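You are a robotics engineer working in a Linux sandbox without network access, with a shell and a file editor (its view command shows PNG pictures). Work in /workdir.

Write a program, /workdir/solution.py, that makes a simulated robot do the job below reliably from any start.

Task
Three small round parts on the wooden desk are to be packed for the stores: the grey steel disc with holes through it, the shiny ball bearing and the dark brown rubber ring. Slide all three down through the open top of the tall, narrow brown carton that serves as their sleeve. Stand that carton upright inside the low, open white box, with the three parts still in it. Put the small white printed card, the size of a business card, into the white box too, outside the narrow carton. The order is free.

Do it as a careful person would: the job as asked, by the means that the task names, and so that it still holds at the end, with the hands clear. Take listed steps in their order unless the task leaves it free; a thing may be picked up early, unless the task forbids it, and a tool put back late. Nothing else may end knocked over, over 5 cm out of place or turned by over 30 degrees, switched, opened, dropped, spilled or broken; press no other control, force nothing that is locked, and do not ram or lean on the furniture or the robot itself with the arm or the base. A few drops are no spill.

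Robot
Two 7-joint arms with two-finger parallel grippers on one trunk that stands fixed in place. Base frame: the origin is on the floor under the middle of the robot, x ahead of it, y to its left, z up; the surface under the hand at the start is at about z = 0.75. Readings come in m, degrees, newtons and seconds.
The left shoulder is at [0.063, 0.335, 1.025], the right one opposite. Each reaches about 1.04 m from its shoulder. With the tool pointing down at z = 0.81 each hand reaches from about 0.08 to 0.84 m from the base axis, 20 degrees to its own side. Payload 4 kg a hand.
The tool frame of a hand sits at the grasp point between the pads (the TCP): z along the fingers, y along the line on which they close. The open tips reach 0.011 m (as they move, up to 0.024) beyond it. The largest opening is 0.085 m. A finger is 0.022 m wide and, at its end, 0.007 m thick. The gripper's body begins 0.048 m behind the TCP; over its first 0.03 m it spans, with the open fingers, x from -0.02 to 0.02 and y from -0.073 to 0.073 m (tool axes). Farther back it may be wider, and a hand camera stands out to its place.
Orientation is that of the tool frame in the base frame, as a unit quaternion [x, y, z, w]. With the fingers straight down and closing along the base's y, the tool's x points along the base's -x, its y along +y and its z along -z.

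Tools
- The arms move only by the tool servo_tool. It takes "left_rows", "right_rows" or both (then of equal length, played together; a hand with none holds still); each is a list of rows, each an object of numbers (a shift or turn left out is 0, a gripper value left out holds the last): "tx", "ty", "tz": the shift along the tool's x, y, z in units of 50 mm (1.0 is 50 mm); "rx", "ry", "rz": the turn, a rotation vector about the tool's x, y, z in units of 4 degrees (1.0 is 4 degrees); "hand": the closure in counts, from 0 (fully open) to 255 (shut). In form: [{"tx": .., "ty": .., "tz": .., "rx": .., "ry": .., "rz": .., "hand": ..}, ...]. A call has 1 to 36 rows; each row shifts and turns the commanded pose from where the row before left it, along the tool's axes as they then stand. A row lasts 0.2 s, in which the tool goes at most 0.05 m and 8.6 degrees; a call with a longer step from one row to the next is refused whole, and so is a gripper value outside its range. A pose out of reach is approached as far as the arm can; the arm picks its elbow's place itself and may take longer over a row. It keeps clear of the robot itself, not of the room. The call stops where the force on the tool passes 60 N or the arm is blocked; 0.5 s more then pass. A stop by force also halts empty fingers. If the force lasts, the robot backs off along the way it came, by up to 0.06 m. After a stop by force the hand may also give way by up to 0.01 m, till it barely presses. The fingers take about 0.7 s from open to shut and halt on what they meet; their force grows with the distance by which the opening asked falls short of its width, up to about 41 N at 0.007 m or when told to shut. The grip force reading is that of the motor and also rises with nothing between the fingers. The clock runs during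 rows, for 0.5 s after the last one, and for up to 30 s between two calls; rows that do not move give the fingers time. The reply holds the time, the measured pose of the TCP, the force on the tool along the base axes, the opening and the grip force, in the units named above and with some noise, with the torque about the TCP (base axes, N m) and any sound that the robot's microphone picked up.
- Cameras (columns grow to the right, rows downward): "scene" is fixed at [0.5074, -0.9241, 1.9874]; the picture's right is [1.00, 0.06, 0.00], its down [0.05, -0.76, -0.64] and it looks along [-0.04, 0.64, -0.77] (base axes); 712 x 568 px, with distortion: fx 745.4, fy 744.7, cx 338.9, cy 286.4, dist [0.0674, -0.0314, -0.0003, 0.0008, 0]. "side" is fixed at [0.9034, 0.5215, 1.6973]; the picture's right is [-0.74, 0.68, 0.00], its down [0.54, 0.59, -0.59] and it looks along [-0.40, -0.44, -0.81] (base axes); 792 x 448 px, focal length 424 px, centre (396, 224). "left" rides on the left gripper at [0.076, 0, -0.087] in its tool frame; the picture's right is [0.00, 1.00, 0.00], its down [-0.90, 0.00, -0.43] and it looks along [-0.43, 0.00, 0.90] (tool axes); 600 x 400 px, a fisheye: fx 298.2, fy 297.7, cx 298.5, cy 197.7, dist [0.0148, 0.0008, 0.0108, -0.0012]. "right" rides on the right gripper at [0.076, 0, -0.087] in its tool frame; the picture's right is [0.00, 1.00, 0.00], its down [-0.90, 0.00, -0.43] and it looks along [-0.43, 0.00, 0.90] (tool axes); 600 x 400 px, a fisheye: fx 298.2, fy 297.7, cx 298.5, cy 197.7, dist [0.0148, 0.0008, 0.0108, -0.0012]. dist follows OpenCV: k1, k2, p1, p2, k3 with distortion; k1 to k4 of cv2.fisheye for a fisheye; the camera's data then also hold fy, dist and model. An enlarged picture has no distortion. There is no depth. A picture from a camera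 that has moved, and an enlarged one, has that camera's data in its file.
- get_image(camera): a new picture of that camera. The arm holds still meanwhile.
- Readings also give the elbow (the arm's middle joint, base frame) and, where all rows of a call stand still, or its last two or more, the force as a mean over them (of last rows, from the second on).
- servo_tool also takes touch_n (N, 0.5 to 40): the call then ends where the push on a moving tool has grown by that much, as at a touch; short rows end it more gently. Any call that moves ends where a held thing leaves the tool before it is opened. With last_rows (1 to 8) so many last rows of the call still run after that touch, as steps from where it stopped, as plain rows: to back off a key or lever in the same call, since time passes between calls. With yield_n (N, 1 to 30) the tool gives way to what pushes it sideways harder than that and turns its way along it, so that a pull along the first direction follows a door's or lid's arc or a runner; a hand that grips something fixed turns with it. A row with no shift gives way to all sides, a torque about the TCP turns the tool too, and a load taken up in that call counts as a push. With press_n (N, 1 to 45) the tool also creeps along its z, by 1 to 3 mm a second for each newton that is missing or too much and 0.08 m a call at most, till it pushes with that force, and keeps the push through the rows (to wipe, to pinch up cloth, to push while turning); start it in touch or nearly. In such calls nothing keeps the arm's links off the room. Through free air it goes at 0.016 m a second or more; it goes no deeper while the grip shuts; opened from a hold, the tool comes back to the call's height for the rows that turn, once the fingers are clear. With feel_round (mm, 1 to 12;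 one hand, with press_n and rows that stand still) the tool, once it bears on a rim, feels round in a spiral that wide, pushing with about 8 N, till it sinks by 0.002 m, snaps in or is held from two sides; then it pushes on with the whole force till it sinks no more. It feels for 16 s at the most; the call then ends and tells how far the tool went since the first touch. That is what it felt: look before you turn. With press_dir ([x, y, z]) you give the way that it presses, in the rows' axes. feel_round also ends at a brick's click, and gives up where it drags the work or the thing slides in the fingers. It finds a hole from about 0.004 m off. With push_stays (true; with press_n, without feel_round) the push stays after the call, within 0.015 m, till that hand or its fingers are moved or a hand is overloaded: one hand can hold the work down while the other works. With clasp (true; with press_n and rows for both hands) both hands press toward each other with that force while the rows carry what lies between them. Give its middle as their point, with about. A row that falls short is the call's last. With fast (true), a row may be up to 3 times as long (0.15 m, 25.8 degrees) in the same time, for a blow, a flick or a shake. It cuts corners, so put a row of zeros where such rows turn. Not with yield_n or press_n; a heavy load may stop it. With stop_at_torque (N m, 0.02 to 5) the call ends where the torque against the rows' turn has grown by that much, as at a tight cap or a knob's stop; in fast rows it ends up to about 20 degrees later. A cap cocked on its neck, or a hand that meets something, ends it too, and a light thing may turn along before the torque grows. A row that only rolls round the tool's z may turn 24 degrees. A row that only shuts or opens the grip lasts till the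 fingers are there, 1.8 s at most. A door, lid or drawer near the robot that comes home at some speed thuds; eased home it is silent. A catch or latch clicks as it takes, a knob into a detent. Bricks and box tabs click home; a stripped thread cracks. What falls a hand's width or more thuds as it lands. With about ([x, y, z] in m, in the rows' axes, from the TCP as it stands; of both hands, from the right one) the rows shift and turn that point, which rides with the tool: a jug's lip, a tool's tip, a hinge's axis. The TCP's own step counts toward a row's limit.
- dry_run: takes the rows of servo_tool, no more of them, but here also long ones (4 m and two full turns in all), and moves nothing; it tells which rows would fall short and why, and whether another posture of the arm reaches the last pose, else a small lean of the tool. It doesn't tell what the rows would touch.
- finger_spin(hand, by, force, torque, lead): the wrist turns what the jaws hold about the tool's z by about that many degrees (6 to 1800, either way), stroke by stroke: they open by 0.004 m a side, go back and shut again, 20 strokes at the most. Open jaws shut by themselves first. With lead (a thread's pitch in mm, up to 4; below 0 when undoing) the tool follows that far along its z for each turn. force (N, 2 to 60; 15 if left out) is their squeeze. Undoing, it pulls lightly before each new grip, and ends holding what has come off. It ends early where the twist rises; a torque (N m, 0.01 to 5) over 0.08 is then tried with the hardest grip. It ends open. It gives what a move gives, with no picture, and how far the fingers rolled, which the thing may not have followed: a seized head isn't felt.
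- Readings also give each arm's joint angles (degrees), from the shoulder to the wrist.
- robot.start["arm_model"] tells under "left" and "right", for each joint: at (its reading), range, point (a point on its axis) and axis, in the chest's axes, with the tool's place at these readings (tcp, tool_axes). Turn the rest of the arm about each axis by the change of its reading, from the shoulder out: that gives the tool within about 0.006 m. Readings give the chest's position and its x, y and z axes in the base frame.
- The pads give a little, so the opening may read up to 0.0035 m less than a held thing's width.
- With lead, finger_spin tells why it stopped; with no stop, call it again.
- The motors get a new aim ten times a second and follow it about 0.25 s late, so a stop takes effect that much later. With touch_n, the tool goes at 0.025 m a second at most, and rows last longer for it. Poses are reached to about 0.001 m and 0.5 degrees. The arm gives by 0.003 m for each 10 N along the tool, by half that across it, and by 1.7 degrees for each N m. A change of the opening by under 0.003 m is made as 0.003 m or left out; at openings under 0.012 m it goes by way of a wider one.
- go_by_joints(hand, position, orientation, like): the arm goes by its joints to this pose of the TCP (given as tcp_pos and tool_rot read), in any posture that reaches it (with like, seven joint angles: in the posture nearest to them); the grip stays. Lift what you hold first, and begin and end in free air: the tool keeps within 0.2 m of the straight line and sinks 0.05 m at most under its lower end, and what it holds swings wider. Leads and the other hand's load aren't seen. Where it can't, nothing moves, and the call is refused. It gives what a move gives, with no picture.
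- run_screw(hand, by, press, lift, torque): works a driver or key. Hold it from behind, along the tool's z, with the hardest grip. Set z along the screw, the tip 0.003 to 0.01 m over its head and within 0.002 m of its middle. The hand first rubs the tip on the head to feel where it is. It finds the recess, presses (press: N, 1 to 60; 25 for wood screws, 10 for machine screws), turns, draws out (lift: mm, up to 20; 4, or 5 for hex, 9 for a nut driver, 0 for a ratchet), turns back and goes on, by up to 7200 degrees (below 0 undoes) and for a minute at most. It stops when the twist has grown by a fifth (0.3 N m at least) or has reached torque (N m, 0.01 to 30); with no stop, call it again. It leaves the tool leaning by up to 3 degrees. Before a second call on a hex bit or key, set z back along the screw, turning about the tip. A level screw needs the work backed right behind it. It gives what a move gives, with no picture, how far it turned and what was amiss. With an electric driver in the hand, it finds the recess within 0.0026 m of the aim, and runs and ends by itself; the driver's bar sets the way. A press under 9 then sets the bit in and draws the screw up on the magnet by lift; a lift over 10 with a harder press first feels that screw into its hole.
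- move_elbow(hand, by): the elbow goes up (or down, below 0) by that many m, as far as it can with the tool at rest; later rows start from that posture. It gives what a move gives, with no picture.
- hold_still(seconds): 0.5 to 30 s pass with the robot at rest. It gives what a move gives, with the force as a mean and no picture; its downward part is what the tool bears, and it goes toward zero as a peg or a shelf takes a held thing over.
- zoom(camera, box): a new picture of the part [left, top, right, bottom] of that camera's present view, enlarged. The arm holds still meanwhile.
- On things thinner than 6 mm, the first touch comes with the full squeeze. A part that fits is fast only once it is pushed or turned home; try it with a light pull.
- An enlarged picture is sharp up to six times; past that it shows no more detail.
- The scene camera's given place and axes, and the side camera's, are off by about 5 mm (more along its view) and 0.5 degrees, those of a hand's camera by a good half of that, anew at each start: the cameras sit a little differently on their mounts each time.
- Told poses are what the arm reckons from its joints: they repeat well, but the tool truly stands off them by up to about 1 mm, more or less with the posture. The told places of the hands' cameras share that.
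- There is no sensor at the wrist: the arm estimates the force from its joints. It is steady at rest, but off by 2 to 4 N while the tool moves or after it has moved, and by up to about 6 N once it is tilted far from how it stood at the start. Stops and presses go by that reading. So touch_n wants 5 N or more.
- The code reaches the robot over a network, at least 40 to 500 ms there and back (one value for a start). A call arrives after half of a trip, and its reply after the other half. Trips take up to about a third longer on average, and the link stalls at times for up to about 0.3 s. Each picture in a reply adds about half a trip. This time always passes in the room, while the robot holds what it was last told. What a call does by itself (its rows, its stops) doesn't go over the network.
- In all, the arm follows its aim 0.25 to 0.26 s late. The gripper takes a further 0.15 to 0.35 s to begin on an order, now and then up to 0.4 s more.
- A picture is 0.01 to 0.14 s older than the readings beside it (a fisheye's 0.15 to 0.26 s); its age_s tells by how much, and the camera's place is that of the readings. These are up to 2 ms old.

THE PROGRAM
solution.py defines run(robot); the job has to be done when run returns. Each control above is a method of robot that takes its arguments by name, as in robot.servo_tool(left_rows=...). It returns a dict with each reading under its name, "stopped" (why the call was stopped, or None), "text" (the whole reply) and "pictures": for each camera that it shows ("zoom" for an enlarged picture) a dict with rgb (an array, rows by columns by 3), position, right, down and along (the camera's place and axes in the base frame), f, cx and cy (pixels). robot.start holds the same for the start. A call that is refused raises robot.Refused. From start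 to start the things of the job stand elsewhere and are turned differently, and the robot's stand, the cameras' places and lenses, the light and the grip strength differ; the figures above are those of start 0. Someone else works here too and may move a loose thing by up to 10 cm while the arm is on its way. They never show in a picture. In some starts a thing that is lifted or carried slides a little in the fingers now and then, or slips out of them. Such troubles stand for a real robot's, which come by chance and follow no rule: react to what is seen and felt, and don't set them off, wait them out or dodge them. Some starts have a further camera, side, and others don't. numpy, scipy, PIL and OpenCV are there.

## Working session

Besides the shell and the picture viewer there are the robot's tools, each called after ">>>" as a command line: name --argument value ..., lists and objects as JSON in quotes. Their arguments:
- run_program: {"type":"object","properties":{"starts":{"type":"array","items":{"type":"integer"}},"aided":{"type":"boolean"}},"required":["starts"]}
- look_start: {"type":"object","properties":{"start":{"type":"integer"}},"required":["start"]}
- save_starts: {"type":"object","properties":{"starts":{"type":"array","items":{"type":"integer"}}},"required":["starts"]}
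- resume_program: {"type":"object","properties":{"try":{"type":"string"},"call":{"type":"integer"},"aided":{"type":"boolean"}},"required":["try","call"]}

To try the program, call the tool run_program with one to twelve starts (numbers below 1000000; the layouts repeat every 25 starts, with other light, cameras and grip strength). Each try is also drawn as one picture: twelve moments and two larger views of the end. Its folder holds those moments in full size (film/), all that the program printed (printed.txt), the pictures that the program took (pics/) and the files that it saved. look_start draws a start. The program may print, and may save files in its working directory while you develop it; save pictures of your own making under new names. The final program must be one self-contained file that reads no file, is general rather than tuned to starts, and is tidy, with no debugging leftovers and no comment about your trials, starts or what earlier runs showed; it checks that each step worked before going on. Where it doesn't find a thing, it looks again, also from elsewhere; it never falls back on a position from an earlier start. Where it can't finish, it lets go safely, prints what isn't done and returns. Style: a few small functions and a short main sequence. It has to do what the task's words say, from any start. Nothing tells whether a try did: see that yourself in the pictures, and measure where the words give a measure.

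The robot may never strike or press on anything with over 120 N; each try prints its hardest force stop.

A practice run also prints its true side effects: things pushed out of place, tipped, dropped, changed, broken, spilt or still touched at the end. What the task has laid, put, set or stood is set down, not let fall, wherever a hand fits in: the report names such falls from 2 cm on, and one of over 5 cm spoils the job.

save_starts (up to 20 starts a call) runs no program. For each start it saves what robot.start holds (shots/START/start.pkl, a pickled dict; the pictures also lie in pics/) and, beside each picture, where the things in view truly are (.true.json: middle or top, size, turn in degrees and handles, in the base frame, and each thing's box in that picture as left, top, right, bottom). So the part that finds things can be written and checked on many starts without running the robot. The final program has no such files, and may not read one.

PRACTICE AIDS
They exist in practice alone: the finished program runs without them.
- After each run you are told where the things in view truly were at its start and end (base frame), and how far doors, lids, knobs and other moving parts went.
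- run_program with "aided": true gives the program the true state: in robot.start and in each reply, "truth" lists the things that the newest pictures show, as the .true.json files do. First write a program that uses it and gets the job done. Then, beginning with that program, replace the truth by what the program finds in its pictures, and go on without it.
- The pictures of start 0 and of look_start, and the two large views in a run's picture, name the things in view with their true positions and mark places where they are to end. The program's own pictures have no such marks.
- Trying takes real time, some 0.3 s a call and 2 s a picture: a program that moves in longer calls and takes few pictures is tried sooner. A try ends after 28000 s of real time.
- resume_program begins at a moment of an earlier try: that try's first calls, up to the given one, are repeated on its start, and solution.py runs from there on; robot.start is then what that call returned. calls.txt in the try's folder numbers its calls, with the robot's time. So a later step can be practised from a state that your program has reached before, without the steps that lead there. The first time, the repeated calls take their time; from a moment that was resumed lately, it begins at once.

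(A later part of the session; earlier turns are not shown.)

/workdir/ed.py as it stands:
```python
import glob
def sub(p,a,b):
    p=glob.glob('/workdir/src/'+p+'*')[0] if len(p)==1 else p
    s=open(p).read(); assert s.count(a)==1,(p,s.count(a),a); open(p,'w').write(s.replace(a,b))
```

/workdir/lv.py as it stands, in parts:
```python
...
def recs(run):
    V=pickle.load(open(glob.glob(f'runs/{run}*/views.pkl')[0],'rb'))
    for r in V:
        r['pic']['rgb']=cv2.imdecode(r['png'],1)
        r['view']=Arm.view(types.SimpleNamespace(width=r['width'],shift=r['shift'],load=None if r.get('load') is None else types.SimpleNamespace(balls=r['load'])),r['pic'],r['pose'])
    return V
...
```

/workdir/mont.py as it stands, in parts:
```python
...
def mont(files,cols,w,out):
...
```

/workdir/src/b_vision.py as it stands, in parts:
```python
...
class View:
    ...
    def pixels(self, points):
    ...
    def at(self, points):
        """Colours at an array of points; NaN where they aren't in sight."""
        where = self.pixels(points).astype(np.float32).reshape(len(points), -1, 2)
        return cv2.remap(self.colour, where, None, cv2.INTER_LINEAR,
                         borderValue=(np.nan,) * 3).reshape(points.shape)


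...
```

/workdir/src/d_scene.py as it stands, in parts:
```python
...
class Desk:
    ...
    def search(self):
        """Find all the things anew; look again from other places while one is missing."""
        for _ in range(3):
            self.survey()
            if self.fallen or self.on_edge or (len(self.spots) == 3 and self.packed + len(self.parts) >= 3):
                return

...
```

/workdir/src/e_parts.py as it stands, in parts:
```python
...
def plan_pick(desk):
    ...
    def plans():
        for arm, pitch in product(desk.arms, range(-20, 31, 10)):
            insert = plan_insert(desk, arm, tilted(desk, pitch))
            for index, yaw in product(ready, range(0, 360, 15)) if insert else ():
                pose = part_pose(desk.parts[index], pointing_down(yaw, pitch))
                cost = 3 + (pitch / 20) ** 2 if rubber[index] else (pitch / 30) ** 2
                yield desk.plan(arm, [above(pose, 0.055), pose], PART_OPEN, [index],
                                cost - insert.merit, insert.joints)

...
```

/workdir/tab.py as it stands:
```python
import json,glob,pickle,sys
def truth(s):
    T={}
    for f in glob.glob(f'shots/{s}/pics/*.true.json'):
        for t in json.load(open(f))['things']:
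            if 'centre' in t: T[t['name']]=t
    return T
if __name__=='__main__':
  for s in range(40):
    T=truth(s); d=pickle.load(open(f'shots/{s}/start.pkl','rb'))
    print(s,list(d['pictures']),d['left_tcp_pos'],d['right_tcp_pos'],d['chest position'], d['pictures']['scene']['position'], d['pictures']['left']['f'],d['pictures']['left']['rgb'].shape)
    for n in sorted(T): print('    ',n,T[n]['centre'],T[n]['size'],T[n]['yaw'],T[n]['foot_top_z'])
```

>>> run_program --starts '[250,252,254,256,257,258,260,261,262,265,266,274]' --aided true

```text
start 250: the program ran to its end; ended at 414 s after 202 calls; force stops 0; side effects: none; picture: runs/041_start250/film.png
truly, at the start (base frame, m): threading die middle [0.407, 0.264, 0.757], turned -137.0 degrees; narrow carton middle [0.61, 0.223, 0.835], turned -179.0 degrees; ball bearing middle [0.589, -0.038, 0.756], turned -138.0 degrees; oil seal middle [0.465, 0.139, 0.754], turned -143.0 degrees; small white box top [0.611, -0.322, 0.754], turned -116.0 degrees; supplier card middle [0.695, 0.33, 0.75], turned 9.0 degrees; small white box middle [0.611, -0.322, 0.785], turned -116.0 degrees
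truly, at the end (base frame, m): threading die middle [0.605, 0.223, 0.774], turned -110.0 degrees; narrow carton middle [0.612, 0.223, 0.835], turned -179.0 degrees; ball bearing middle [0.62, 0.225, 0.774], turned 36.0 degrees; oil seal middle [0.773, 0.413, 0.772], turned 35.0 degrees; small white box top [0.611, -0.322, 0.754], turned -116.0 degrees; supplier card middle [0.696, 0.33, 0.75], turned 9.0 degrees; small white box middle [0.611, -0.322, 0.785], turned -116.0 degrees
truly, parts that move: desk chair seat turns from -170 (shut) to 170 (open) degrees: -0 at the start, -0 to -0 on the way, -0 at the end; far pedestal top drawer slides from 0 (shut) to 400 (open) mm: 20 at the start, 20 to 20 on the way, 20 at the end
Looking again: INJ drop
Not done: not all three parts were put into the carton; the card is not to be seen in the white box; the carton does not stand in the white box

start 252: the program ran to its end; ended at 419 s after 201 calls; force stops 0; side effects: none; picture: runs/041_start252/film.png
truly, at the start (base frame, m): threading die middle [0.57, 0.042, 0.757], turned 99.0 degrees; narrow carton middle [0.494, 0.173, 0.835], turned 85.0 degrees; ball bearing middle [0.48, 0.091, 0.756], turned -72.0 degrees; oil seal middle [0.637, -0.227, 0.754], turned -62.0 degrees; small white box top [0.494, -0.193, 0.754], turned 32.0 degrees; supplier card middle [0.765, 0.22, 0.75], turned 4.0 degrees; small white box middle [0.494, -0.193, 0.785], turned 32.0 degrees
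truly, at the end (base frame, m): threading die middle [0.509, 0.199, 0.772], turned 177.0 degrees; narrow carton middle [0.497, 0.187, 0.835], turned 89.0 degrees; ball bearing middle [0.505, 0.173, 0.773], turned -2.0 degrees; oil seal middle [0.871, 0.391, 0.762], turned -167.0 degrees; small white box top [0.494, -0.193, 0.754], turned 32.0 degrees; supplier card middle [0.765, 0.22, 0.75], turned 4.0 degrees; small white box middle [0.494, -0.193, 0.785], turned 32.0 degrees
truly, parts that move: far pedestal top drawer slides from 0 (shut) to 400 (open) mm: 20 at the start, 20 to 20 on the way, 20 at the end; desk chair seat turns from -170 (shut) to 170 (open) degrees: -0 at the start, -0 to -0 on the way, -0 at the end
Looking again: INJ drop
Not done: not all three parts were put into the carton; the card is not to be seen in the white box; the carton does not stand in the white box

start 254: the program ran to its end; ended at 834 s after 471 calls; force stops 0; side effects: none; picture: runs/041_start254/film.png
truly, at the start (base frame, m): threading die middle [0.644, 0.199, 0.757], turned -35.0 degrees; narrow carton middle [0.662, -0.068, 0.835], turned 176.0 degrees; ball bearing middle [0.432, 0.079, 0.756], turned 1.0 degrees; oil seal middle [0.497, -0.111, 0.754], turned -70.0 degrees; small white box top [0.632, -0.331, 0.754], turned 105.0 degrees; supplier card middle [0.725, 0.288, 0.75], turned 11.0 degrees; small white box middle [0.632, -0.331, 0.785], turned 105.0 degrees
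truly, at the end (base frame, m): threading die middle [0.646, -0.002, 0.773], turned -90.0 degrees; narrow carton middle [0.66, 0.0, 0.835], turned 180.0 degrees; ball bearing middle [0.67, -0.002, 0.774], turned 92.0 degrees; oil seal middle [0.85, -0.272, 0.772], turned -92.0 degrees; small white box top [0.632, -0.331, 0.754], turned 105.0 degrees; supplier card middle [0.725, 0.288, 0.75], turned 11.0 degrees; small white box middle [0.632, -0.331, 0.785], turned 105.0 degrees; small mug middle [0.829, 0.209, 0.793], turned -19.0 degrees
truly, parts that move: far pedestal top drawer slides from 0 (shut) to 400 (open) mm: 20 at the start, 20 to 20 on the way, 20 at the end; desk chair seat turns from -170 (shut) to 170 (open) degrees: -0 at the start, -0 to -0 on the way, -0 at the end
Looking again: INJ drop
Looking again: INJ drop
Not done: not all three parts were put into the carton; the card is not to be seen in the white box; the carton does not stand in the white box

start 256: the program ran to its end; ended at 465 s after 272 calls; force stops 0; side effects: none; picture: runs/041_start256/film.png
truly, at the start (base frame, m): threading die middle [0.674, -0.001, 0.757], turned 174.0 degrees; narrow carton middle [0.476, 0.035, 0.835], turned 61.0 degrees; ball bearing middle [0.784, -0.104, 0.756], turned 102.0 degrees; oil seal middle [0.553, -0.046, 0.754], turned 160.0 degrees; small white box top [0.565, -0.233, 0.754], turned 161.0 degrees; supplier card middle [0.78, 0.271, 0.75], turned 10.0 degrees; small white box middle [0.565, -0.233, 0.785], turned 161.0 degrees
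truly, at the end (base frame, m): threading die middle [0.697, 0.048, 0.773], turned 79.0 degrees; narrow carton middle [0.7, 0.04, 0.835], turned 180.0 degrees; ball bearing middle [0.712, 0.032, 0.774], turned 90.0 degrees; oil seal middle [1.024, -0.293, 0.761], turned -112.0 degrees; small white box top [0.565, -0.233, 0.754], turned 161.0 degrees; supplier card middle [0.78, 0.271, 0.75], turned 10.0 degrees; small white box middle [0.565, -0.233, 0.785], turned 161.0 degrees
truly, parts that move: far pedestal top drawer slides from 0 (shut) to 400 (open) mm: 20 at the start, 20 to 20 on the way, 20 at the end; desk chair seat turns from -170 (shut) to 170 (open) degrees: -0 at the start, -0 to -0 on the way, -0 at the end
Looking again: INJ drop
Looking again: INJ drop
Not done: not all three parts were put into the carton; the card is not to be seen in the white box; the carton does not stand in the white box

start 257: the program ran to its end; ended at 1042 s after 609 calls; force stops 0; side effects: none; picture: runs/041_start257/film.png
truly, at the start (base frame, m): threading die middle [0.432, -0.003, 0.757], turned 96.0 degrees; narrow carton middle [0.704, -0.058, 0.835], turned -83.0 degrees; ball bearing middle [0.511, 0.133, 0.756], turned -21.0 degrees; oil seal middle [0.673, -0.175, 0.754], turned -21.0 degrees; small white box top [0.493, -0.172, 0.754], turned 176.0 degrees; supplier card middle [0.67, 0.304, 0.75], turned 17.0 degrees; small white box middle [0.493, -0.172, 0.785], turned 176.0 degrees
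truly, at the end (base frame, m): 
truly, parts that move: far pedestal top drawer slides from 0 (shut) to 400 (open) mm: 20 at the start, 20 to 20 on the way, 20 at the end; desk chair seat turns from -170 (shut) to 170 (open) degrees: -0 at the start, -0 to -0 on the way, -0 at the end
Looking again: INJ drop
Looking again: the carton has no better place to stand
Looking again: the carton has no better place to stand
Looking again: the carton has no better place to stand
Looking again: the carton has no better place to stand
Looking again: the carton has no better place to stand
Looking again: the carton has no better place to stand
Looking again: the carton has no better place to stand
Not done: not all three parts were put into the carton; the card is not to be seen in the white box; the carton does not stand in the white box

start 258: the program ran to its end; ended at 603 s after 350 calls; force stops 0; side effects: bench seal on the floor; picture: runs/041_start258/film.png
truly, at the start (base frame, m): threading die middle [0.611, 0.264, 0.757], turned 140.0 degrees; narrow carton middle [0.395, 0.179, 0.835], turned 72.0 degrees; ball bearing middle [0.401, 0.039, 0.756], turned 135.0 degrees; oil seal middle [0.627, 0.143, 0.754], turned 106.0 degrees; small white box top [0.573, -0.053, 0.754], turned -40.0 degrees; supplier card middle [0.677, 0.344, 0.75], turned 16.0 degrees; small white box middle [0.573, -0.053, 0.785], turned -40.0 degrees
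truly, at the end (base frame, m): threading die middle [0.403, 0.199, 0.773], turned 159.0 degrees; narrow carton middle [0.404, 0.188, 0.835], turned 76.0 degrees; ball bearing middle [0.407, 0.172, 0.774], turned 166.0 degrees; oil seal middle [1.251, -1.928, 0.022], turned -106.0 degrees; small white box top [0.573, -0.053, 0.754], turned -40.0 degrees; supplier card middle [0.677, 0.344, 0.75], turned 16.0 degrees; small white box middle [0.573, -0.053, 0.785], turned -40.0 degrees
truly, parts that move: far pedestal top drawer slides from 0 (shut) to 400 (open) mm: 20 at the start, 20 to 20 on the way, 20 at the end; desk chair seat turns from -170 (shut) to 170 (open) degrees: -0 at the start, -0 to -0 on the way, -0 at the end
Looking again: INJ drop
Looking again: INJ drop
Looking again: INJ drop
Looking again: INJ drop
Not done: not all three parts were put into the carton; the card is not to be seen in the white box; the carton does not stand in the white box

start 260: the program ran to its end; ended at 471 s after 255 calls; force stops 0; side effects: none; picture: runs/041_start260/film.png
truly, at the start (base frame, m): threading die middle [0.453, -0.075, 0.757], turned -11.0 degrees; narrow carton middle [0.538, -0.038, 0.835], turned -147.0 degrees; ball bearing middle [0.484, -0.202, 0.756], turned -50.0 degrees; oil seal middle [0.764, 0.001, 0.754], turned 138.0 degrees; small white box top [0.77, -0.17, 0.754], turned -151.0 degrees; supplier card middle [0.754, 0.213, 0.75], turned 9.0 degrees; small white box middle [0.77, -0.17, 0.785], turned -151.0 degrees
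truly, at the end (base frame, m): threading die middle [0.537, -0.023, 0.77], turned 145.0 degrees; narrow carton middle [0.542, -0.033, 0.835], turned -148.0 degrees; ball bearing middle [0.548, -0.045, 0.772], turned 172.0 degrees; oil seal middle [0.707, -0.097, 0.771], turned -128.0 degrees; small white box top [0.771, -0.17, 0.754], turned -152.0 degrees; supplier card middle [0.754, 0.213, 0.75], turned 9.0 degrees; small white box middle [0.771, -0.17, 0.785], turned -152.0 degrees
truly, parts that move: desk chair seat turns from -170 (shut) to 170 (open) degrees: -0 at the start, -0 to -0 on the way, -0 at the end; far pedestal top drawer slides from 0 (shut) to 400 (open) mm: 20 at the start, 20 to 20 on the way, 20 at the end
Looking again: INJ drop
Looking again: INJ drop
Not done: not all three parts were put into the carton; the card is not to be seen in the white box; the carton does not stand in the white box

start 261: the program ran to its end; ended at 379 s after 202 calls; force stops 0; side effects: bench seal on the floor; picture: runs/041_start261/film.png
truly, at the start (base frame, m): threading die middle [0.478, 0.031, 0.757], turned 156.0 degrees; narrow carton middle [0.492, -0.102, 0.835], turned 93.0 degrees; ball bearing middle [0.623, 0.105, 0.756], turned -33.0 degrees; oil seal middle [0.588, 0.015, 0.754], turned -12.0 degrees; small white box top [0.578, -0.253, 0.754], turned 121.0 degrees; supplier card middle [0.794, 0.168, 0.75], turned 3.0 degrees; small white box middle [0.578, -0.253, 0.785], turned 121.0 degrees
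truly, at the end (base frame, m): threading die middle [0.498, -0.092, 0.773], turned 4.0 degrees; narrow carton middle [0.487, -0.106, 0.835], turned 94.0 degrees; ball bearing middle [0.488, -0.114, 0.774], turned -117.0 degrees; oil seal middle [1.204, 0.424, 0.004], turned -151.0 degrees; small white box top [0.578, -0.253, 0.754], turned 121.0 degrees; supplier card middle [0.794, 0.168, 0.75], turned 3.0 degrees; small white box middle [0.578, -0.253, 0.785], turned 121.0 degrees
truly, parts that move: far pedestal top drawer slides from 0 (shut) to 400 (open) mm: 20 at the start, 20 to 20 on the way, 20 at the end; desk chair seat turns from -170 (shut) to 170 (open) degrees: -0 at the start, -0 to -0 on the way, -0 at the end
Looking again: INJ drop
Not done: not all three parts were put into the carton; the card is not to be seen in the white box; the carton does not stand in the white box

start 262: the program ran to its end; ended at 704 s after 390 calls; force stops 0; side effects: none; picture: runs/041_start262/film.png
truly, at the start (base frame, m): threading die middle [0.417, 0.162, 0.757], turned 127.0 degrees; narrow carton middle [0.542, 0.225, 0.835], turned 177.0 degrees; ball bearing middle [0.555, -0.098, 0.756], turned 73.0 degrees; oil seal middle [0.677, -0.04, 0.754], turned -85.0 degrees; small white box top [0.521, -0.26, 0.754], turned -155.0 degrees; supplier card middle [0.707, 0.289, 0.75], turned 8.0 degrees; small white box middle [0.521, -0.26, 0.785], turned -155.0 degrees
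truly, at the end (base frame, m): threading die middle [0.56, 0.227, 0.761], turned 153.0 degrees; narrow carton middle [0.559, 0.228, 0.835], turned 176.0 degrees; ball bearing middle [0.558, 0.234, 0.787], turned 95.0 degrees; oil seal middle [0.564, 0.218, 0.825], turned -108.0 degrees; small white box top [0.521, -0.26, 0.754], turned -155.0 degrees; supplier card middle [0.71, 0.289, 0.75], turned 5.0 degrees; small white box middle [0.521, -0.26, 0.785], turned -155.0 degrees
truly, parts that move: far pedestal top drawer slides from 0 (shut) to 400 (open) mm: 20 at the start, 20 to 20 on the way, 20 at the end; desk chair seat turns from -170 (shut) to 170 (open) degrees: -0 at the start, -0 to -0 on the way, -0 at the end
Looking again: INJ drop
Looking again: INJ drop
Looking again: INJ drop
Looking again: INJ drop
Looking again: the part is not in the right hand
Not done: the card is not to be seen in the white box; the carton does not stand in the white box

start 265: the program ran to its end; ended at 543 s after 254 calls; force stops 0; side effects: none; picture: runs/041_start265/film.png
truly, at the start (base frame, m): threading die middle [0.511, 0.153, 0.757], turned 48.0 degrees; narrow carton middle [0.643, 0.068, 0.835], turned -125.0 degrees; ball bearing middle [0.53, 0.017, 0.756], turned 43.0 degrees; oil seal middle [0.674, -0.054, 0.754], turned 43.0 degrees; small white box top [0.535, -0.276, 0.754], turned -2.0 degrees; supplier card middle [0.774, 0.223, 0.75], turned 7.0 degrees; small white box middle [0.535, -0.276, 0.785], turned -2.0 degrees
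truly, at the end (base frame, m): 
truly, parts that move: far pedestal top drawer slides from 0 (shut) to 400 (open) mm: 20 at the start, 20 to 20 on the way, 20 at the end; desk chair seat turns from -170 (shut) to 170 (open) degrees: -0 at the start, -0 to -0 on the way, -0 at the end
Looking again: INJ drop
Looking again: INJ drop
Not done: not all three parts were put into the carton; the card is not to be seen in the white box; the carton does not stand in the white box

start 266: the program ran to its end; ended at 618 s after 336 calls; force stops 0; side effects: none; picture: runs/041_start266/film.png
truly, at the start (base frame, m): threading die middle [0.471, 0.126, 0.757], turned 40.0 degrees; narrow carton middle [0.633, 0.056, 0.835], turned 76.0 degrees; ball bearing middle [0.56, -0.04, 0.756], turned 164.0 degrees; oil seal middle [0.586, -0.262, 0.754], turned 43.0 degrees; small white box top [0.432, -0.129, 0.754], turned -176.0 degrees; supplier card middle [0.743, 0.236, 0.75], turned 6.0 degrees; small white box middle [0.432, -0.129, 0.785], turned -176.0 degrees
truly, at the end (base frame, m): threading die middle [0.637, 0.089, 0.772], turned -22.0 degrees; narrow carton middle [0.636, 0.075, 0.835], turned 68.0 degrees; ball bearing middle [0.638, 0.062, 0.773], turned -32.0 degrees; oil seal middle [0.632, 0.088, 0.812], turned -31.0 degrees; small white box top [0.431, -0.13, 0.754], turned -176.0 degrees; supplier card middle [0.743, 0.236, 0.75], turned 6.0 degrees; small white box middle [0.431, -0.13, 0.785], turned -176.0 degrees
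truly, parts that move: far pedestal top drawer slides from 0 (shut) to 400 (open) mm: 20 at the start, 20 to 20 on the way, 20 at the end; desk chair seat turns from -170 (shut) to 170 (open) degrees: -0 at the start, -0 to -0 on the way, 0 at the end
Looking again: INJ drop
Looking again: INJ drop
Looking again: INJ drop
Looking again: INJ drop
Not done: the card is not to be seen in the white box; the carton does not stand in the white box

start 274: the program ran to its end; ended at 405 s after 203 calls; force stops 0; side effects: none; picture: runs/041_start274/film.png
truly, at the start (base frame, m): threading die middle [0.623, -0.137, 0.757], turned 80.0 degrees; narrow carton middle [0.683, 0.034, 0.835], turned 131.0 degrees; ball bearing middle [0.506, -0.313, 0.756], turned 114.0 degrees; oil seal middle [0.641, -0.056, 0.754], turned 55.0 degrees; small white box top [0.706, -0.282, 0.754], turned -10.0 degrees; supplier card middle [0.764, 0.151, 0.75], turned 4.0 degrees; small white box middle [0.706, -0.282, 0.785], turned -10.0 degrees
truly, at the end (base frame, m): threading die middle [0.672, 0.044, 0.772], turned -146.0 degrees; narrow carton middle [0.68, 0.039, 0.835], turned 137.0 degrees; ball bearing middle [0.686, 0.03, 0.773], turned 33.0 degrees; oil seal middle [0.68, 0.029, 0.81], turned 78.0 degrees; small white box top [0.706, -0.282, 0.754], turned -10.0 degrees; supplier card middle [0.764, 0.151, 0.75], turned 4.0 degrees; small white box middle [0.706, -0.282, 0.785], turned -10.0 degrees
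truly, parts that move: desk chair seat turns from -170 (shut) to 170 (open) degrees: -0 at the start, -0 to -0 on the way, -0 at the end; far pedestal top drawer slides from 0 (shut) to 400 (open) mm: 20 at the start, 20 to 20 on the way, 20 at the end
Looking again: INJ drop
Not done: the card is not to be seen in the white box; the carton does not stand in the white box
```

```bash
cd /workdir; for s in 250 252 254 256 257 258 260 262 265 266 274; do echo "== $s"; grep -E "ring on edge|pack_ring_on_edge|SETBACK|CRASH|shift_carton" runs/041_start$s/log.txt | cut -c1-170 | head -14; grep "TRUTH oil" runs/041_start$s/log.txt | tail -1 | cut -c1-150; done
```

```text
== 250
[99 217s] SETBACK INJ drop
[134 280s] FIND ring on edge 10 
[168 345s] FIND ring on edge 10 
[202 413s] FIND ring on edge 10 
[99 217s]       TRUTH oil seal [0.773, 0.413, 0.772] yaw 35.0 tilt 90 
== 252
[98 233s] SETBACK INJ drop
[133 294s] FIND ring on edge 10 
[167 358s] FIND ring on edge 10 
[201 418s] FIND ring on edge 10 
[98 233s]       TRUTH oil seal [0.871, 0.391, 0.762] yaw -167.0 tilt 158 
== 254
[100 193s] SETBACK INJ drop
[148 280s] SETBACK INJ drop
[183 327s] FIND ring on edge 10 [ 0.854 -0.278 81.562] 0.57 
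[183 327s] > pack_ring_on_edge
[183 327s] > shift_carton
[236 419s] FIND ring on edge 10 [ 0.851 -0.272 86.344] 0.63 
[236 419s] > pack_ring_on_edge
[236 419s] > shift_carton
[290 509s] FIND ring on edge 10 [ 0.853 -0.275 83.719] 0.57 
[290 509s] > pack_ring_on_edge
[290 509s] > shift_carton
[344 606s] FIND ring on edge 10 [ 0.852 -0.277 81.188] 0.58 
[344 606s] > pack_ring_on_edge
[344 606s] > shift_carton
[148 280s]       TRUTH oil seal [0.85, -0.272, 0.772] yaw -92.0 tilt 90 
== 256
[100 201s] SETBACK INJ drop
[135 248s] > shift_carton
[168 322s] SETBACK INJ drop
[203 367s] FIND ring on edge 10 
[237 413s] FIND ring on edge 10 
[271 465s] FIND ring on edge 10 
[168 322s]       TRUTH oil seal [1.024, -0.293, 0.761] yaw -112.0 tilt 180 
== 257
[98 202s] SETBACK INJ drop
[133 250s] > shift_carton
[151 288s] > shift_carton
[171 323s] > shift_carton
[190 353s] > shift_carton
[209 382s] > shift_carton
[229 419s] > shift_carton
[249 456s] > shift_carton
[268 486s] > shift_carton
[287 514s] > shift_carton
[307 550s] > shift_carton
[326 579s] > shift_carton
[346 618s] > shift_carton
[365 649s] > shift_carton
[97 198s]       TRUTH oil seal [0.466, -0.191, 0.775] yaw -13.0 tilt 117 
== 258
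[98 188s] SETBACK INJ drop
[147 279s] SETBACK INJ drop
[197 369s] SETBACK INJ drop
[247 457s] SETBACK INJ drop
[282 503s] FIND ring on edge 10 
[316 548s] FIND ring on edge 10 
[350 603s] FIND ring on edge 10 
[248 458s]       TRUTH oil seal [1.251, -1.928, 0.022] yaw -106.0 tilt 90 
== 260
[103 221s] SETBACK INJ drop
[151 309s] SETBACK INJ drop
[186 357s] FIND ring on edge 10 
[220 414s] FIND ring on edge 10 
[254 470s] FIND ring on edge 10 
[151 309s]       TRUTH oil seal [0.707, -0.097, 0.771] yaw -128.0 tilt 117 
== 262
[98 187s] SETBACK INJ drop
[148 290s] SETBACK INJ drop
[197 378s] SETBACK INJ drop
[247 473s] SETBACK INJ drop
[296 558s] SETBACK the part is not in the right hand
[331 605s] FIND ring on edge 10 [ 0.627 -0.411 74.438] 0.72 
[331 605s] > pack_ring_on_edge
[347 642s]       TRUTH oil seal [0.564, 0.218, 0.825] yaw -108.0 tilt 80 
== 265
[100 238s] SETBACK INJ drop
[150 350s] SETBACK INJ drop
[185 408s] FIND ring on edge 10 
[219 477s] FIND ring on edge 10 
[253 542s] FIND ring on edge 10 [  0.896   0.083 156.281] 0.47 
[149 346s]       TRUTH oil seal [0.921, 0.078, 0.772] yaw -127.0 tilt 93 
== 266
[98 207s] SETBACK INJ drop
[146 297s] SETBACK INJ drop
[194 380s] SETBACK INJ drop
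[243 469s] SETBACK INJ drop
[294 556s]       TRUTH oil seal [0.632, 0.088, 0.812] yaw -31.0 tilt 90 
== 274
[109 242s] SETBACK INJ drop
[144 300s] FIND ring on edge 10 [ 0.665 -0.05  21.75 ] 0.82 
[144 300s] > pack_ring_on_edge
[161 344s]       TRUTH oil seal [0.68, 0.029, 0.81] yaw 78.0 tilt 63 
```

```bash
cd /workdir; cat fin.py; cat mont.py; cat t56.py
```

```text
# rebuild the Desk from the pictures of a clean (final) run
from lv import *
from cam import load
def pose_of(p):
    R=np.array([p['right'],p['down'],p['along']]).T@np.array([[0,1,0],CAMERA_DOWN/np.linalg.norm(CAMERA_DOWN),CAMERA_ALONG/np.linalg.norm(CAMERA_ALONG)])
    yaw,pitch,roll=Rotation.from_matrix(R).as_euler('ZYX',degrees=True)
    if abs(pitch+27)<1.5 and abs(yaw)<1: R=pointing_down(0,-27)
    return p['position']-R@CAMERA,R
def views_of(run,first=0):
    F=[f for f in sorted(glob.glob(f'runs/{run}/pics/*.png')) if '/000_' not in f][first:first+10]; views=[]
    for k in (0,5):
        P=[load(f) for f in F[k:k+5]]; sh=camera_shift(P,*pose_of(P[-1]),.085)
        views+=[Arm.view(types.SimpleNamespace(width=.085,shift=sh,load=None),p,pose_of(p)) for p in P]
    return views
def fdesk(run,first=0):
    D=Desk(types.SimpleNamespace(start=start(0))); D.read(views_of(run,first)); return D
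import sys,cv2,numpy as np
def mont(files,cols,w,out):
    ims=[]
    for f in files:
        im=cv2.imread(f) if isinstance(f,str) else f
        im=cv2.resize(im,(w,int(im.shape[0]*w/im.shape[1])),interpolation=cv2.INTER_AREA if w<im.shape[1] else cv2.INTER_CUBIC)
        ims.append(im)
    h=max(i.shape[0] for i in ims)
    rows=(len(ims)+cols-1)//cols
    M=np.zeros((rows*h,cols*w,3),np.uint8)
    for k,i in enumerate(ims): M[k//cols*h:k//cols*h+i.shape[0],k%cols*w:k%cols*w+w]=i
    cv2.imwrite(out,M)
if __name__=='__main__':
    mont(sys.argv[4:],int(sys.argv[2]),int(sys.argv[3]),sys.argv[1])
from lv import *
import lv
for run in ('033_start172','039_start4010','039_start4011'):
    A=[r for r in recs(run) if 'survey' in r['stack'] and 'peer_into_box' not in r['stack']]
    D=Desk(types.SimpleNamespace(start=start(0))); D.packed=1; D.read([r['view'] for r in A[10:20]]); print(run,D.on_edge,D.parts)
    def begin(p,*a): print(d(p),D.clearance(through(p.poses),.035)); raise Setback()
    D.begin=begin
    with suppress(Setback): pack_ring_on_edge(D)
for f in sorted(glob.glob('runs/03[357]*/views.pkl'))[::2]:
    A=[r for r in recs(f.split('/')[1]) if 'survey' in r['stack'] and 'peer_into_box' not in r['stack']]
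    D=Desk(types.SimpleNamespace(start=start(0))); D.packed=0; D.read([r['view'] for r in A[-10:]]); print(f[5:18],D.on_edge,D.parts,end=' ')
```

```bash
cd /workdir; cat > t58.py <<'E'
from lv import *
from mont import mont
ims=[]
for s in (250,252,254,256,257,260,265):
    A=[r for r in recs(f'041_start{s}') if 'survey' in r['stack'] and 'peer_into_box' not in r['stack']][-10:]
    c=np.array(A[-1]['truth']['oil seal']['centre'])
    A.sort(key=lambda r:np.linalg.norm(r['view'].eye-c)+ 9*np.isnan(r['view'].at(c[None,None])).any())
    for r in A[:3]:
        u,v=r['view'].pixels(c).astype(int); im=cv2.copyMakeBorder(r['pic']['rgb'],60,60,60,60,0)[v:v+120,u:u+120][...,::-1].copy()
        im=cv2.resize(im,(240,240),interpolation=cv2.INTER_CUBIC); cv2.putText(im,str(s),(3,15),0,.5,(0,255,0),1); ims.append(im)
mont(ims,6,240,'v/a.png')
E
python3 t58.py
```

```text
(no output)
```

View /workdir/v/a.png

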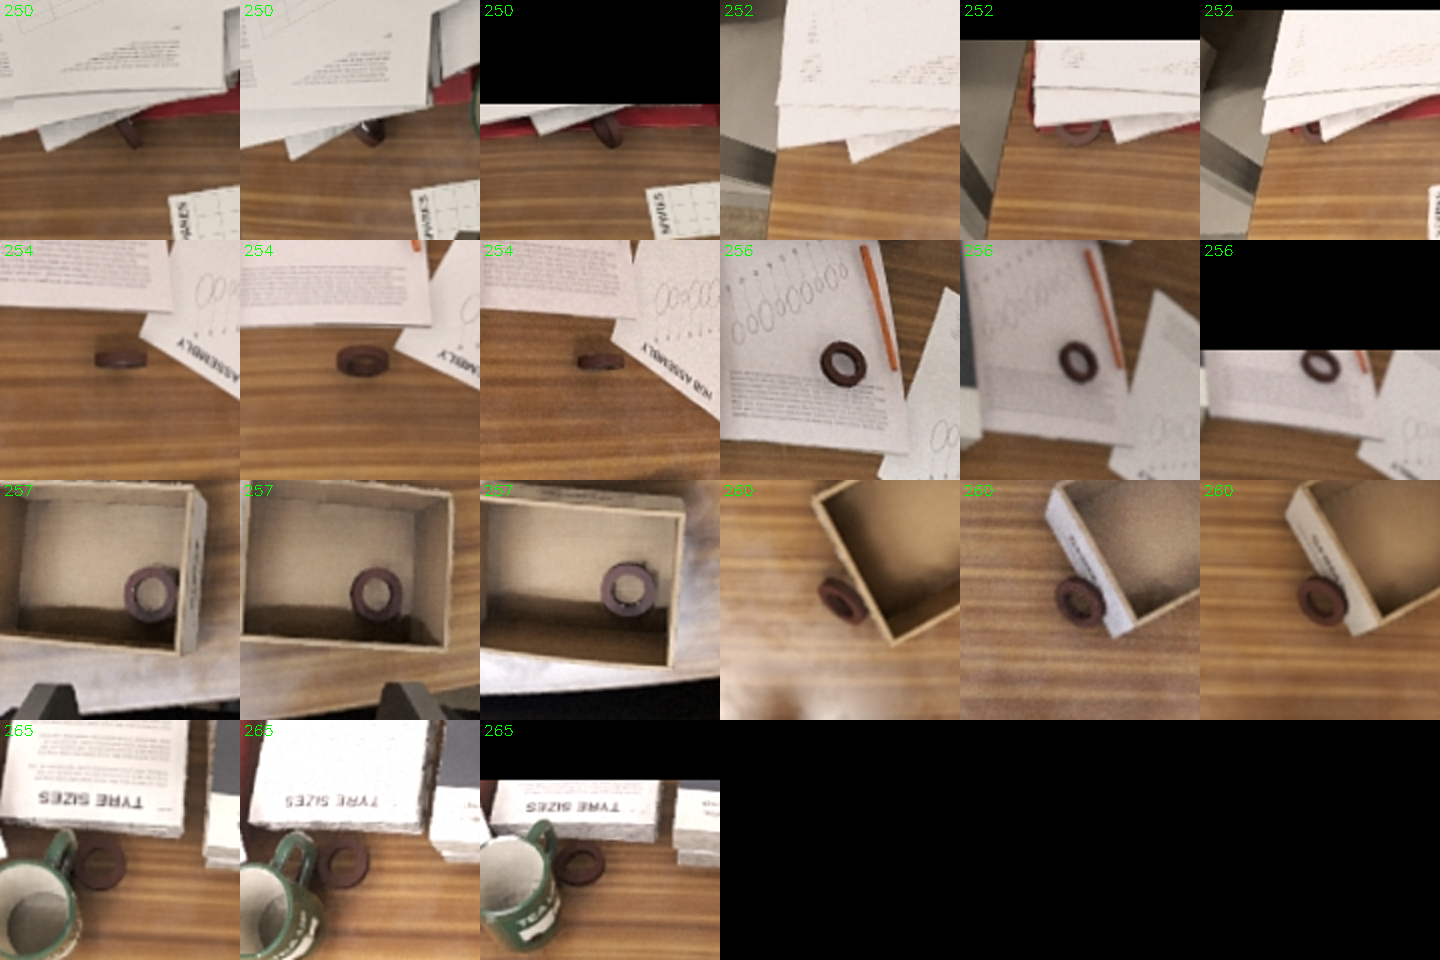

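```bash
cd /workdir; grep -B12 "SETBACK the part is not in" runs/041_start262/log.txt | cut -c1-200; echo; for f in runs/03[3-9]*/log.txt; do if grep -q "the part is not in" $f; then echo $f; grep -B6 "SETBACK the part is not in" $f | grep -v -E "FIND|LOWWAY" | cut -c1-150; fi; done
```

```text
[291 549s]       TRUTH oil seal [0.613, 0.162, 0.807] yaw -107.0 tilt 0  in right tool [ 3.7  0.4 23.3]
[291 549s] > insert_part
[291 549s] LOWWAY part 0.249
[292 551s]    . servo right 6 [0.6125, 0.1564, 0.9984] f [2.6, 1.4, -0.5] w 0.0273 12.2 q [  35   59    2   23  -18   87 -125] 
[292 551s]       TRUTH oil seal [0.613, 0.161, 0.976] yaw -107.0 tilt 0  in right tool [ 3.3 -0.5 22.6]
[293 555s]    . servo right 18 [0.5318, 0.0778, 0.9991] f [2.0, 1.1, 0.3] w 0.0273 11.3 q [ 77  34  25  93  49  40 -97] 
[293 555s]       TRUTH oil seal [0.554, 0.075, 0.982] yaw -42.0 tilt 70  in right tool [ 1.3  1.3 28.1]
[295 556s] FIND carton 1 [  0.559   0.228 176.025] 0.84 err rton [-0.4  0.5] 0.0
[296 558s]    . servo right 8 [0.5347, 0.128, 0.9915] f [3.3, 0.3, 1.2] w 0.0209 0.0 q [ 76  40  22  83  45  45 -94] thud
[296 558s] HEARD thud
[296 558s] STOPPED stopped in row 3 (right hand): the held thing left the tool; the commanded pose is now the measured one
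[296 558s]       TRUTH oil seal [0.664, -0.153, 0.806] yaw -58.0 tilt 105 
[296 558s] SETBACK the part is not in the right hand

runs/033_start172/log.txt
[70 164s] > insert_part
[71 167s]    . servo left 11 [0.6198, 0.2071, 1.106] f [-1.5, 1.3, 1.8] w 0.0179 0.0 q [ 12  39   0  39   0 102  62] thud
[71 167s] HEARD thud
[71 167s] STOPPED stopped in row 11 (left hand): the held thing left the tool; the commanded pose is now the measured one
[71 167s]       TRUTH oil seal [0.615, 0.171, 0.789] yaw -100.0 tilt 73 
[71 167s] SETBACK the part is not in the left hand
runs/033_start2016/log.txt
[95 197s]    . servo right 6 [0.5848, -0.2585, 0.9967] f [-0.5, -0.6, 0.0] w 0.024 22.1 q [ 12  30  -2  76  11  71 103] 
[95 197s]       TRUTH oil seal [0.585, -0.26, 0.974] yaw 45.0 tilt 0  in right tool [ 2.5 -0.6 22.6]
[96 201s]    . servo right 14 [0.6825, -0.0816, 0.9961] f [-1.0, -1.6, -0.6] w 0.0168 0.1 q [-13  47 -23  76 -50  54 107] thud
[96 201s] HEARD thud
[96 201s] STOPPED stopped in row 14 (right hand): the held thing left the tool; the commanded pose is now the measured one
[96 201s]       TRUTH oil seal [0.852, 0.102, 0.773] yaw -2.0 tilt 58 
[96 201s] SETBACK the part is not in the right hand
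--
[181 361s]    . servo left 11 [0.7275, 0.1396, 1.1201] f [-1.4, 0.6, 0.1] w 0.024 21.9 q [ 26  43  -2  36  26  84 124] 
[181 361s]       TRUTH oil seal [0.731, 0.142, 1.093] yaw -45.0 tilt 3  in left tool [ 9.9  0.2 25.6]
[182 363s]    . go_by left 0 [0.6289, 0.1355, 1.0701] f [0.8, 1.3, 1.0] w 0.0168 0.0 q [ 19  44   0  36   0 100 112] thud, thud
[182 363s] HEARD thud, thud
[182 363s] STOPPED stopped (left hand): the held thing left the tool; the commanded pose is now the measured one
[182 363s]       TRUTH oil seal [0.637, 0.102, 0.78] yaw -68.0 tilt 102 
[182 363s] SETBACK the part is not in the left hand
runs/039_start4010/log.txt
[99 208s]    . go_by left 0 [0.5958, -0.0036, 1.1201] f [1.0, -0.1, -0.7] w 0.0273 11.9 q [  41   40    7   38    9   93 -110] 
[99 208s]       TRUTH oil seal [0.604, 0.002, 1.095] yaw 99.0 tilt 35  in left tool [ 3.5  0.  26.8]
[100 210s]    . go_by left 0 [0.554, -0.0873, 1.1211] f [-0.5, 2.9, -0.4] w 0.0213 0.0 q [ 62  45  12  38  32  92 -82] thud, thud
[100 210s] HEARD thud, thud
[100 210s] STOPPED stopped (left hand): the held thing left the tool; the commanded pose is now the measured one
[100 210s]       TRUTH oil seal [0.625, -0.082, 0.772] yaw -172.0 tilt 70 
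[100 210s] SETBACK the part is not in the left hand
runs/039_start4011/log.txt
[95 196s]    . servo left 6 [0.5873, 0.0153, 0.9979] f [0.0, 0.3, 0.6] w 0.0276 12.2 q [ 34  38   0  62   6  72 145] 
[95 196s]       TRUTH oil seal [0.589, 0.015, 0.974] yaw -14.0 tilt 2  in left tool [ 2.5 -0.3 23.8]
[96 200s]    . servo left 19 [0.5758, 0.0054, 0.9976] f [-2.3, 0.8, 2.6] w 0.0207 0.0 q [ -2  41 -13  87 -61  61 119] thud
[96 200s] HEARD thud
[96 200s] STOPPED stopped in row 19 (left hand): the held thing left the tool; the commanded pose is now the measured one
[96 200s]       TRUTH oil seal [0.552, -0.068, 0.796] yaw 41.0 tilt 82 
[96 200s] SETBACK the part is not in the left hand
```

```bash
cd /workdir; cat > t59.py <<'E'
import glob,re,sys
for f in sorted(sum([glob.glob(f'runs/{r}*/log.txt') for r in sys.argv[2:]],[])):
    cur=None; w=''
    for l in open(f):
        if '> pack_part' in l or '> pick_part' in l or '> pack_ring' in l:
            if cur: print(f[5:18],' | '.join(cur))
            cur=[]
        m=re.search(r' w ([\d.]+) ([\d.-]+)',l)
        if m: w='w%.0f/%.0f'%(1000*float(m[1]),float(m[2]))
        m=re.search(r'TRUTH %s.*tilt (\d+)\s+in \w+ tool \[(.*)\]'%sys.argv[1],l)
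        if m and cur is not None: cur.append('t%s %s %s'%(m[1],','.join(m[2].split()[::2]),w if not cur else ''))
        if 'part is not in' in l and cur is not None: cur.append('SLIP')
    if cur: print(f[5:18],' | '.join(cur))
E
python3 t59.py 'oil seal' 041 039 | cut -c1-170
```

```text
039_start4007 t0 -1.,19.1 w27/14 | t0 -0.3,19.4  | t70 -0.3,19.1  | t70 -0.4,19.5  | t70 -0.1,18.9  | t61 -36.5,103.2  | t61 -36.5,102.4  | t61 -36.,103.4 
039_start4009 t0 1.6,21.8 w27/15 | t0 2.2,21.6  | t70 2.7,21.1  | t70 1.7,21.2  | t70 2.3,21.9 
039_start4010 t0 3.8,22.6 w27/12 | t0 4.,22.4  | t35 3.5,26.8  | SLIP
039_start4011 t0 1.8,21.8 w28/12 | t2 2.5,23.8  | SLIP
041_start250/ t0 1.1,21.3 w26/23 | t0 1.5,21.7  | t70 1.3,21.5  | t70 0.8,20.8 
041_start252/ t0 0.2,19.8 w26/13 | t0 0.1,20.2  | t71 -1.9,20.4 
041_start254/ t0 2.2,21.9 w28/13 | t1 1.8,20.8  | t70 1.5,21.8  | t70 1.3,20.8 
041_start254/ t0 2.,21.5 w28/13 | t0 1.1,21.5  | t70 2.2,21.6 
041_start256/ t0 0.7,19.7 w27/11 | t0 0.2,19.7  | t70 1.,19.8  | t70 0.7,19.7 
041_start256/ t180 1.3,20.7 w27/12 | t180 1.8,20.7  | t110 1.1,20.3 
041_start257/ t0 1.,19.4 w27/12 | t0 1.,19.6  | t70 0.8,19.7 
041_start258/ t0 2.9,20.8 w26/16 | t0 2.5,20.9  | t70 2.1,20.8 
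041_start258/ t180 -0.8,19.9 w25/16 | t180 -1.3,19.4  | t110 -2.5,25.5 
041_start258/ t180 -3.2,21.9 w26/16 | t180 -2.3,21.4  | t110 -2.6,21.2  | t110 -2.6,21.3 
041_start258/ t180 4.7,22.1 w26/16 | t180 4.9,22.7  | t120 4.1,22.1  | t120 3.7,22.4 
041_start260/ t0 4.5,22.7 w26/13 | t0 4.,22.9  | t36 4.3,23.3  | t70 5.2,23.1  | t70 4.5,23.1 
041_start260/ t0 0.5,21.1 w26/14 | t0 0.1,21.1  | t60 1.3,20.7 
041_start261/ t0 1.2,21.1 w25/15 | t0 1.8,21.7  | t70 1.6,21.7 
041_start262/ t0 2.,20.9 w27/14 | t0 1.6,21.5  | t0 1.8,21.8  | t59 -3.2,23.6 
041_start262/ t0 1.8,21. w28/13 | t0 1.4,21.5  | t60 1.6,21.2  | t60 1.6,21.3 
041_start262/ t0 3.8,21.4 w27/13 | t0 3.6,20.7  | t60 3.,21.7  | t60 3.1,21.2 
041_start262/ t0 5.3,22.2 w27/12 | t0 4.3,22.5  | t38 4.,22.6  | t70 3.6,22.  | t70 3.6,22.5 
041_start262/ t0 3.7,23.3 w27/12 | t0 3.3,22.6  | t70 1.3,28.1  | SLIP
041_start262/ t90 1.1,22. w9/20 | t90 1.1,22.6  | t90 1.1,22.2  | t90 1.2,22.  | t90 1.9,22.2 
041_start265/ t0 -0.3,19.7 w27/16 | t0 -0.6,19.2  | t70 -0.9,19.4  | t70 -0.6,19.9 
041_start265/ t0 5.1,23.2 w26/18 | t0 5.,22.3  | t38 4.9,23.1  | t70 5.6,23.4  | t70 4.3,22.9 
041_start266/ t0 1.6,21.5 w26/14 | t0 1.9,21.6  | t70 -0.4,27.4 
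041_start266/ t180 3.9,22.6 w27/15 | t180 4.1,22.1  | t106 4.4,25.2 
041_start266/ t180 4.,22. w27/15 | t180 3.5,22.4  | t180 3.9,22.6  | t110 4.6,22.3 
041_start266/ t0 -0.6,21. w27/14 | t0 -0.9,22.  | t2 -1.4,22.6  | t58 -1.4,22.3 
041_start266/ t180 3.2,23.3 w26/15 | t180 3.3,23.5  | t180 4.,23.3  | t110 4.2,23.3  | t110 4.4,23.5  | t110 4.,23.8 
041_start274/ t0 0.2,21.2 w27/15 | t0 0.2,21.3  | t70 0.3,20.9 
041_start274/ t91 -2.3,25. w9/27 | t91 -2.7,24.  | t91 -2.2,24.3  | t91 -2.3,23.8  | t91 -2.4,24.4 
```

```bash
cd /workdir; python3 t59.py 'oil seal' 03 | grep SLIP | cut -c1-170; echo; python3 t59.py 'ball bearing' 041 | cut -c1-130;  python3 - <<'E'
from ed import *
sub('e','cost = 3 + (pitch / 20) ** 2 if rubber[index] else (pitch / 30) ** 2','cost = 3 + np.sqrt(abs(pitch)) / 2 if rubber[index] else (pitch / 30) ** 2')
E
python3 sim.py n
```

```text
030_start1010 t1 3.3,24. w25/20 | t1 3.6,24.5  | t32 3.9,23.7  | SLIP
033_start172/ t0 1.2,21. w24/24 | SLIP
033_start2016 t0 2.8,22.4 w24/23 | t0 2.5,22.6  | SLIP
033_start2016 t3 9.2,25.9 w24/22 | t3 9.9,25.6  | SLIP
039_start4010 t0 3.8,22.6 w27/12 | t0 4.,22.4  | t35 3.5,26.8  | SLIP
039_start4011 t0 1.8,21.8 w28/12 | t2 2.5,23.8  | SLIP

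041_start250/ t0 1.8,18.5 w39/39 | t0 1.7,18.7  | t70 1.8,19.  | t70 1.6,18.4  | t70 1.5,17.7  | t70 2.2,18.6 
041_start252/ t0 2.9,18.8 w40/33 | t0 2.6,18.7  | t70 2.3,18.9  | t70 2.8,18.8  | t70 2.5,19. 
041_start254/ t0 1.6,18.6 w39/21 | t0 2.6,23.4  | t70 3.,23.9  | t70 2.8,23.  | t70 2.6,24.3  | t70 2.7,23.6 
041_start256/ t0 4.7,19.7 w39/26 | t0 4.8,20.  | t38 5.,19.8  | t70 5.,19.8  | t70 4.6,20.  | t70 5.,19.8  | t70 5.1,20.3 
041_start257/ t0 2.5,18.5 w40/30 | t0 2.5,18.3  | t70 2.6,18.8  | t70 3.,18.6  | t70 2.3,18.9 
041_start258/ t0 -1.1,16.6 w40/31 | t0 -0.3,17.  | t70 0.,17.  | t70 0.3,16.5  | t70 0.4,16.5  | t70 0.4,17.2 
041_start260/ t0 3.8,19.8 w40/23 | t0 3.3,19.6  | t70 3.5,19.5  | t70 3.,19.3  | t70 2.8,19.1  | t70 3.4,19.2 
041_start261/ t0 0.9,18.7 w39/35 | t0 1.6,19.1  | t70 0.8,18.9  | t70 1.6,19.4  | t70 0.9,19.4 
041_start262/ t0 4.2,19.5 w40/21 | t0 3.9,20.  | t70 3.4,19.  | t70 2.9,19.8  | t70 3.3,19.8  | t70 3.3,19.9 
041_start262/ SLIP
041_start265/ t0 1.9,18.6 w39/36 | t0 2.4,18.5  | t70 2.1,19.  | t70 2.6,19.3  | t70 1.6,18.6 
041_start266/ t0 1.,19. w40/24 | t0 1.4,18.7  | t70 1.9,18.8  | t70 1.9,19.6  | t70 2.3,18.9 
041_start274/ t0 2.3,19. w40/27 | t0 1.8,18.8  | t70 1.1,19.  | t70 1.3,18.4  | t70 0.9,18.7 
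0 None 4s r10 r30 swing-part r-0 s s s c-45nopeek
1 None 5s l10 r10 shift1 c-30 l20 swing-part s s s c-30
2 None 6s l10 r20 r-0 s s s c0
3 None 5s l10 swing-part shift2 c30 l20 swing-part l10 swing-part s s s c-15
4 None 4s l10 l10 r-0 s s s c-15
5 None 4s r10 r30 swing-part r-0 s s s c-15
6 None 4s l10 l30 swing-part l-0 s s s c15
7 None 5s l10 l-10 r-0 s s s swing-card c-15
8 None 5s l10 l30 l-0 s s s c0
9 None 5s l10 swing-part shift2 c-30 r10 swing-part l-0 s s s c-15
10 None 4s r30 r30 clutter-5 l20 swing-part s s s c-15
11 None 6s l10 l-0 l-0 s s s c0
12 None 3s r20 r20 r10 s s s c-30
13 None 4s r20 r20 l10 swing-part s s s c-15
14 None 4s l10 r10 l-0 swing-part s s s c-30
15 None 5s l10 l10 r-0 swing-part s s s c-15
16 None 5s l-0 r10 r-0 s s s c-15
17 None 4s r10 swing-part l10 l20 swing-part s s s c-30
18 None 3s l-0 l-0 l30 swing-part s s s swing-card c-15
19 None 3s r10 swing-part r-10 r20 swing-part s s s swing-card c-30nopeek
20 None 4s l20 l30 swing-part l-0 s s s c0
21 None 6s shift3 c-45 UNREACH l10 l20 r-0 s s s c-30nopeek
22 None 5s r-10 swing-part shift2 c-15 l20 l10 s s s swing-card c0
23 None 4s l10 l10 r30 swing-part s s s c-30
24 None 4s l20 swing-part r10 l-0 swing-part s s s c-15
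```

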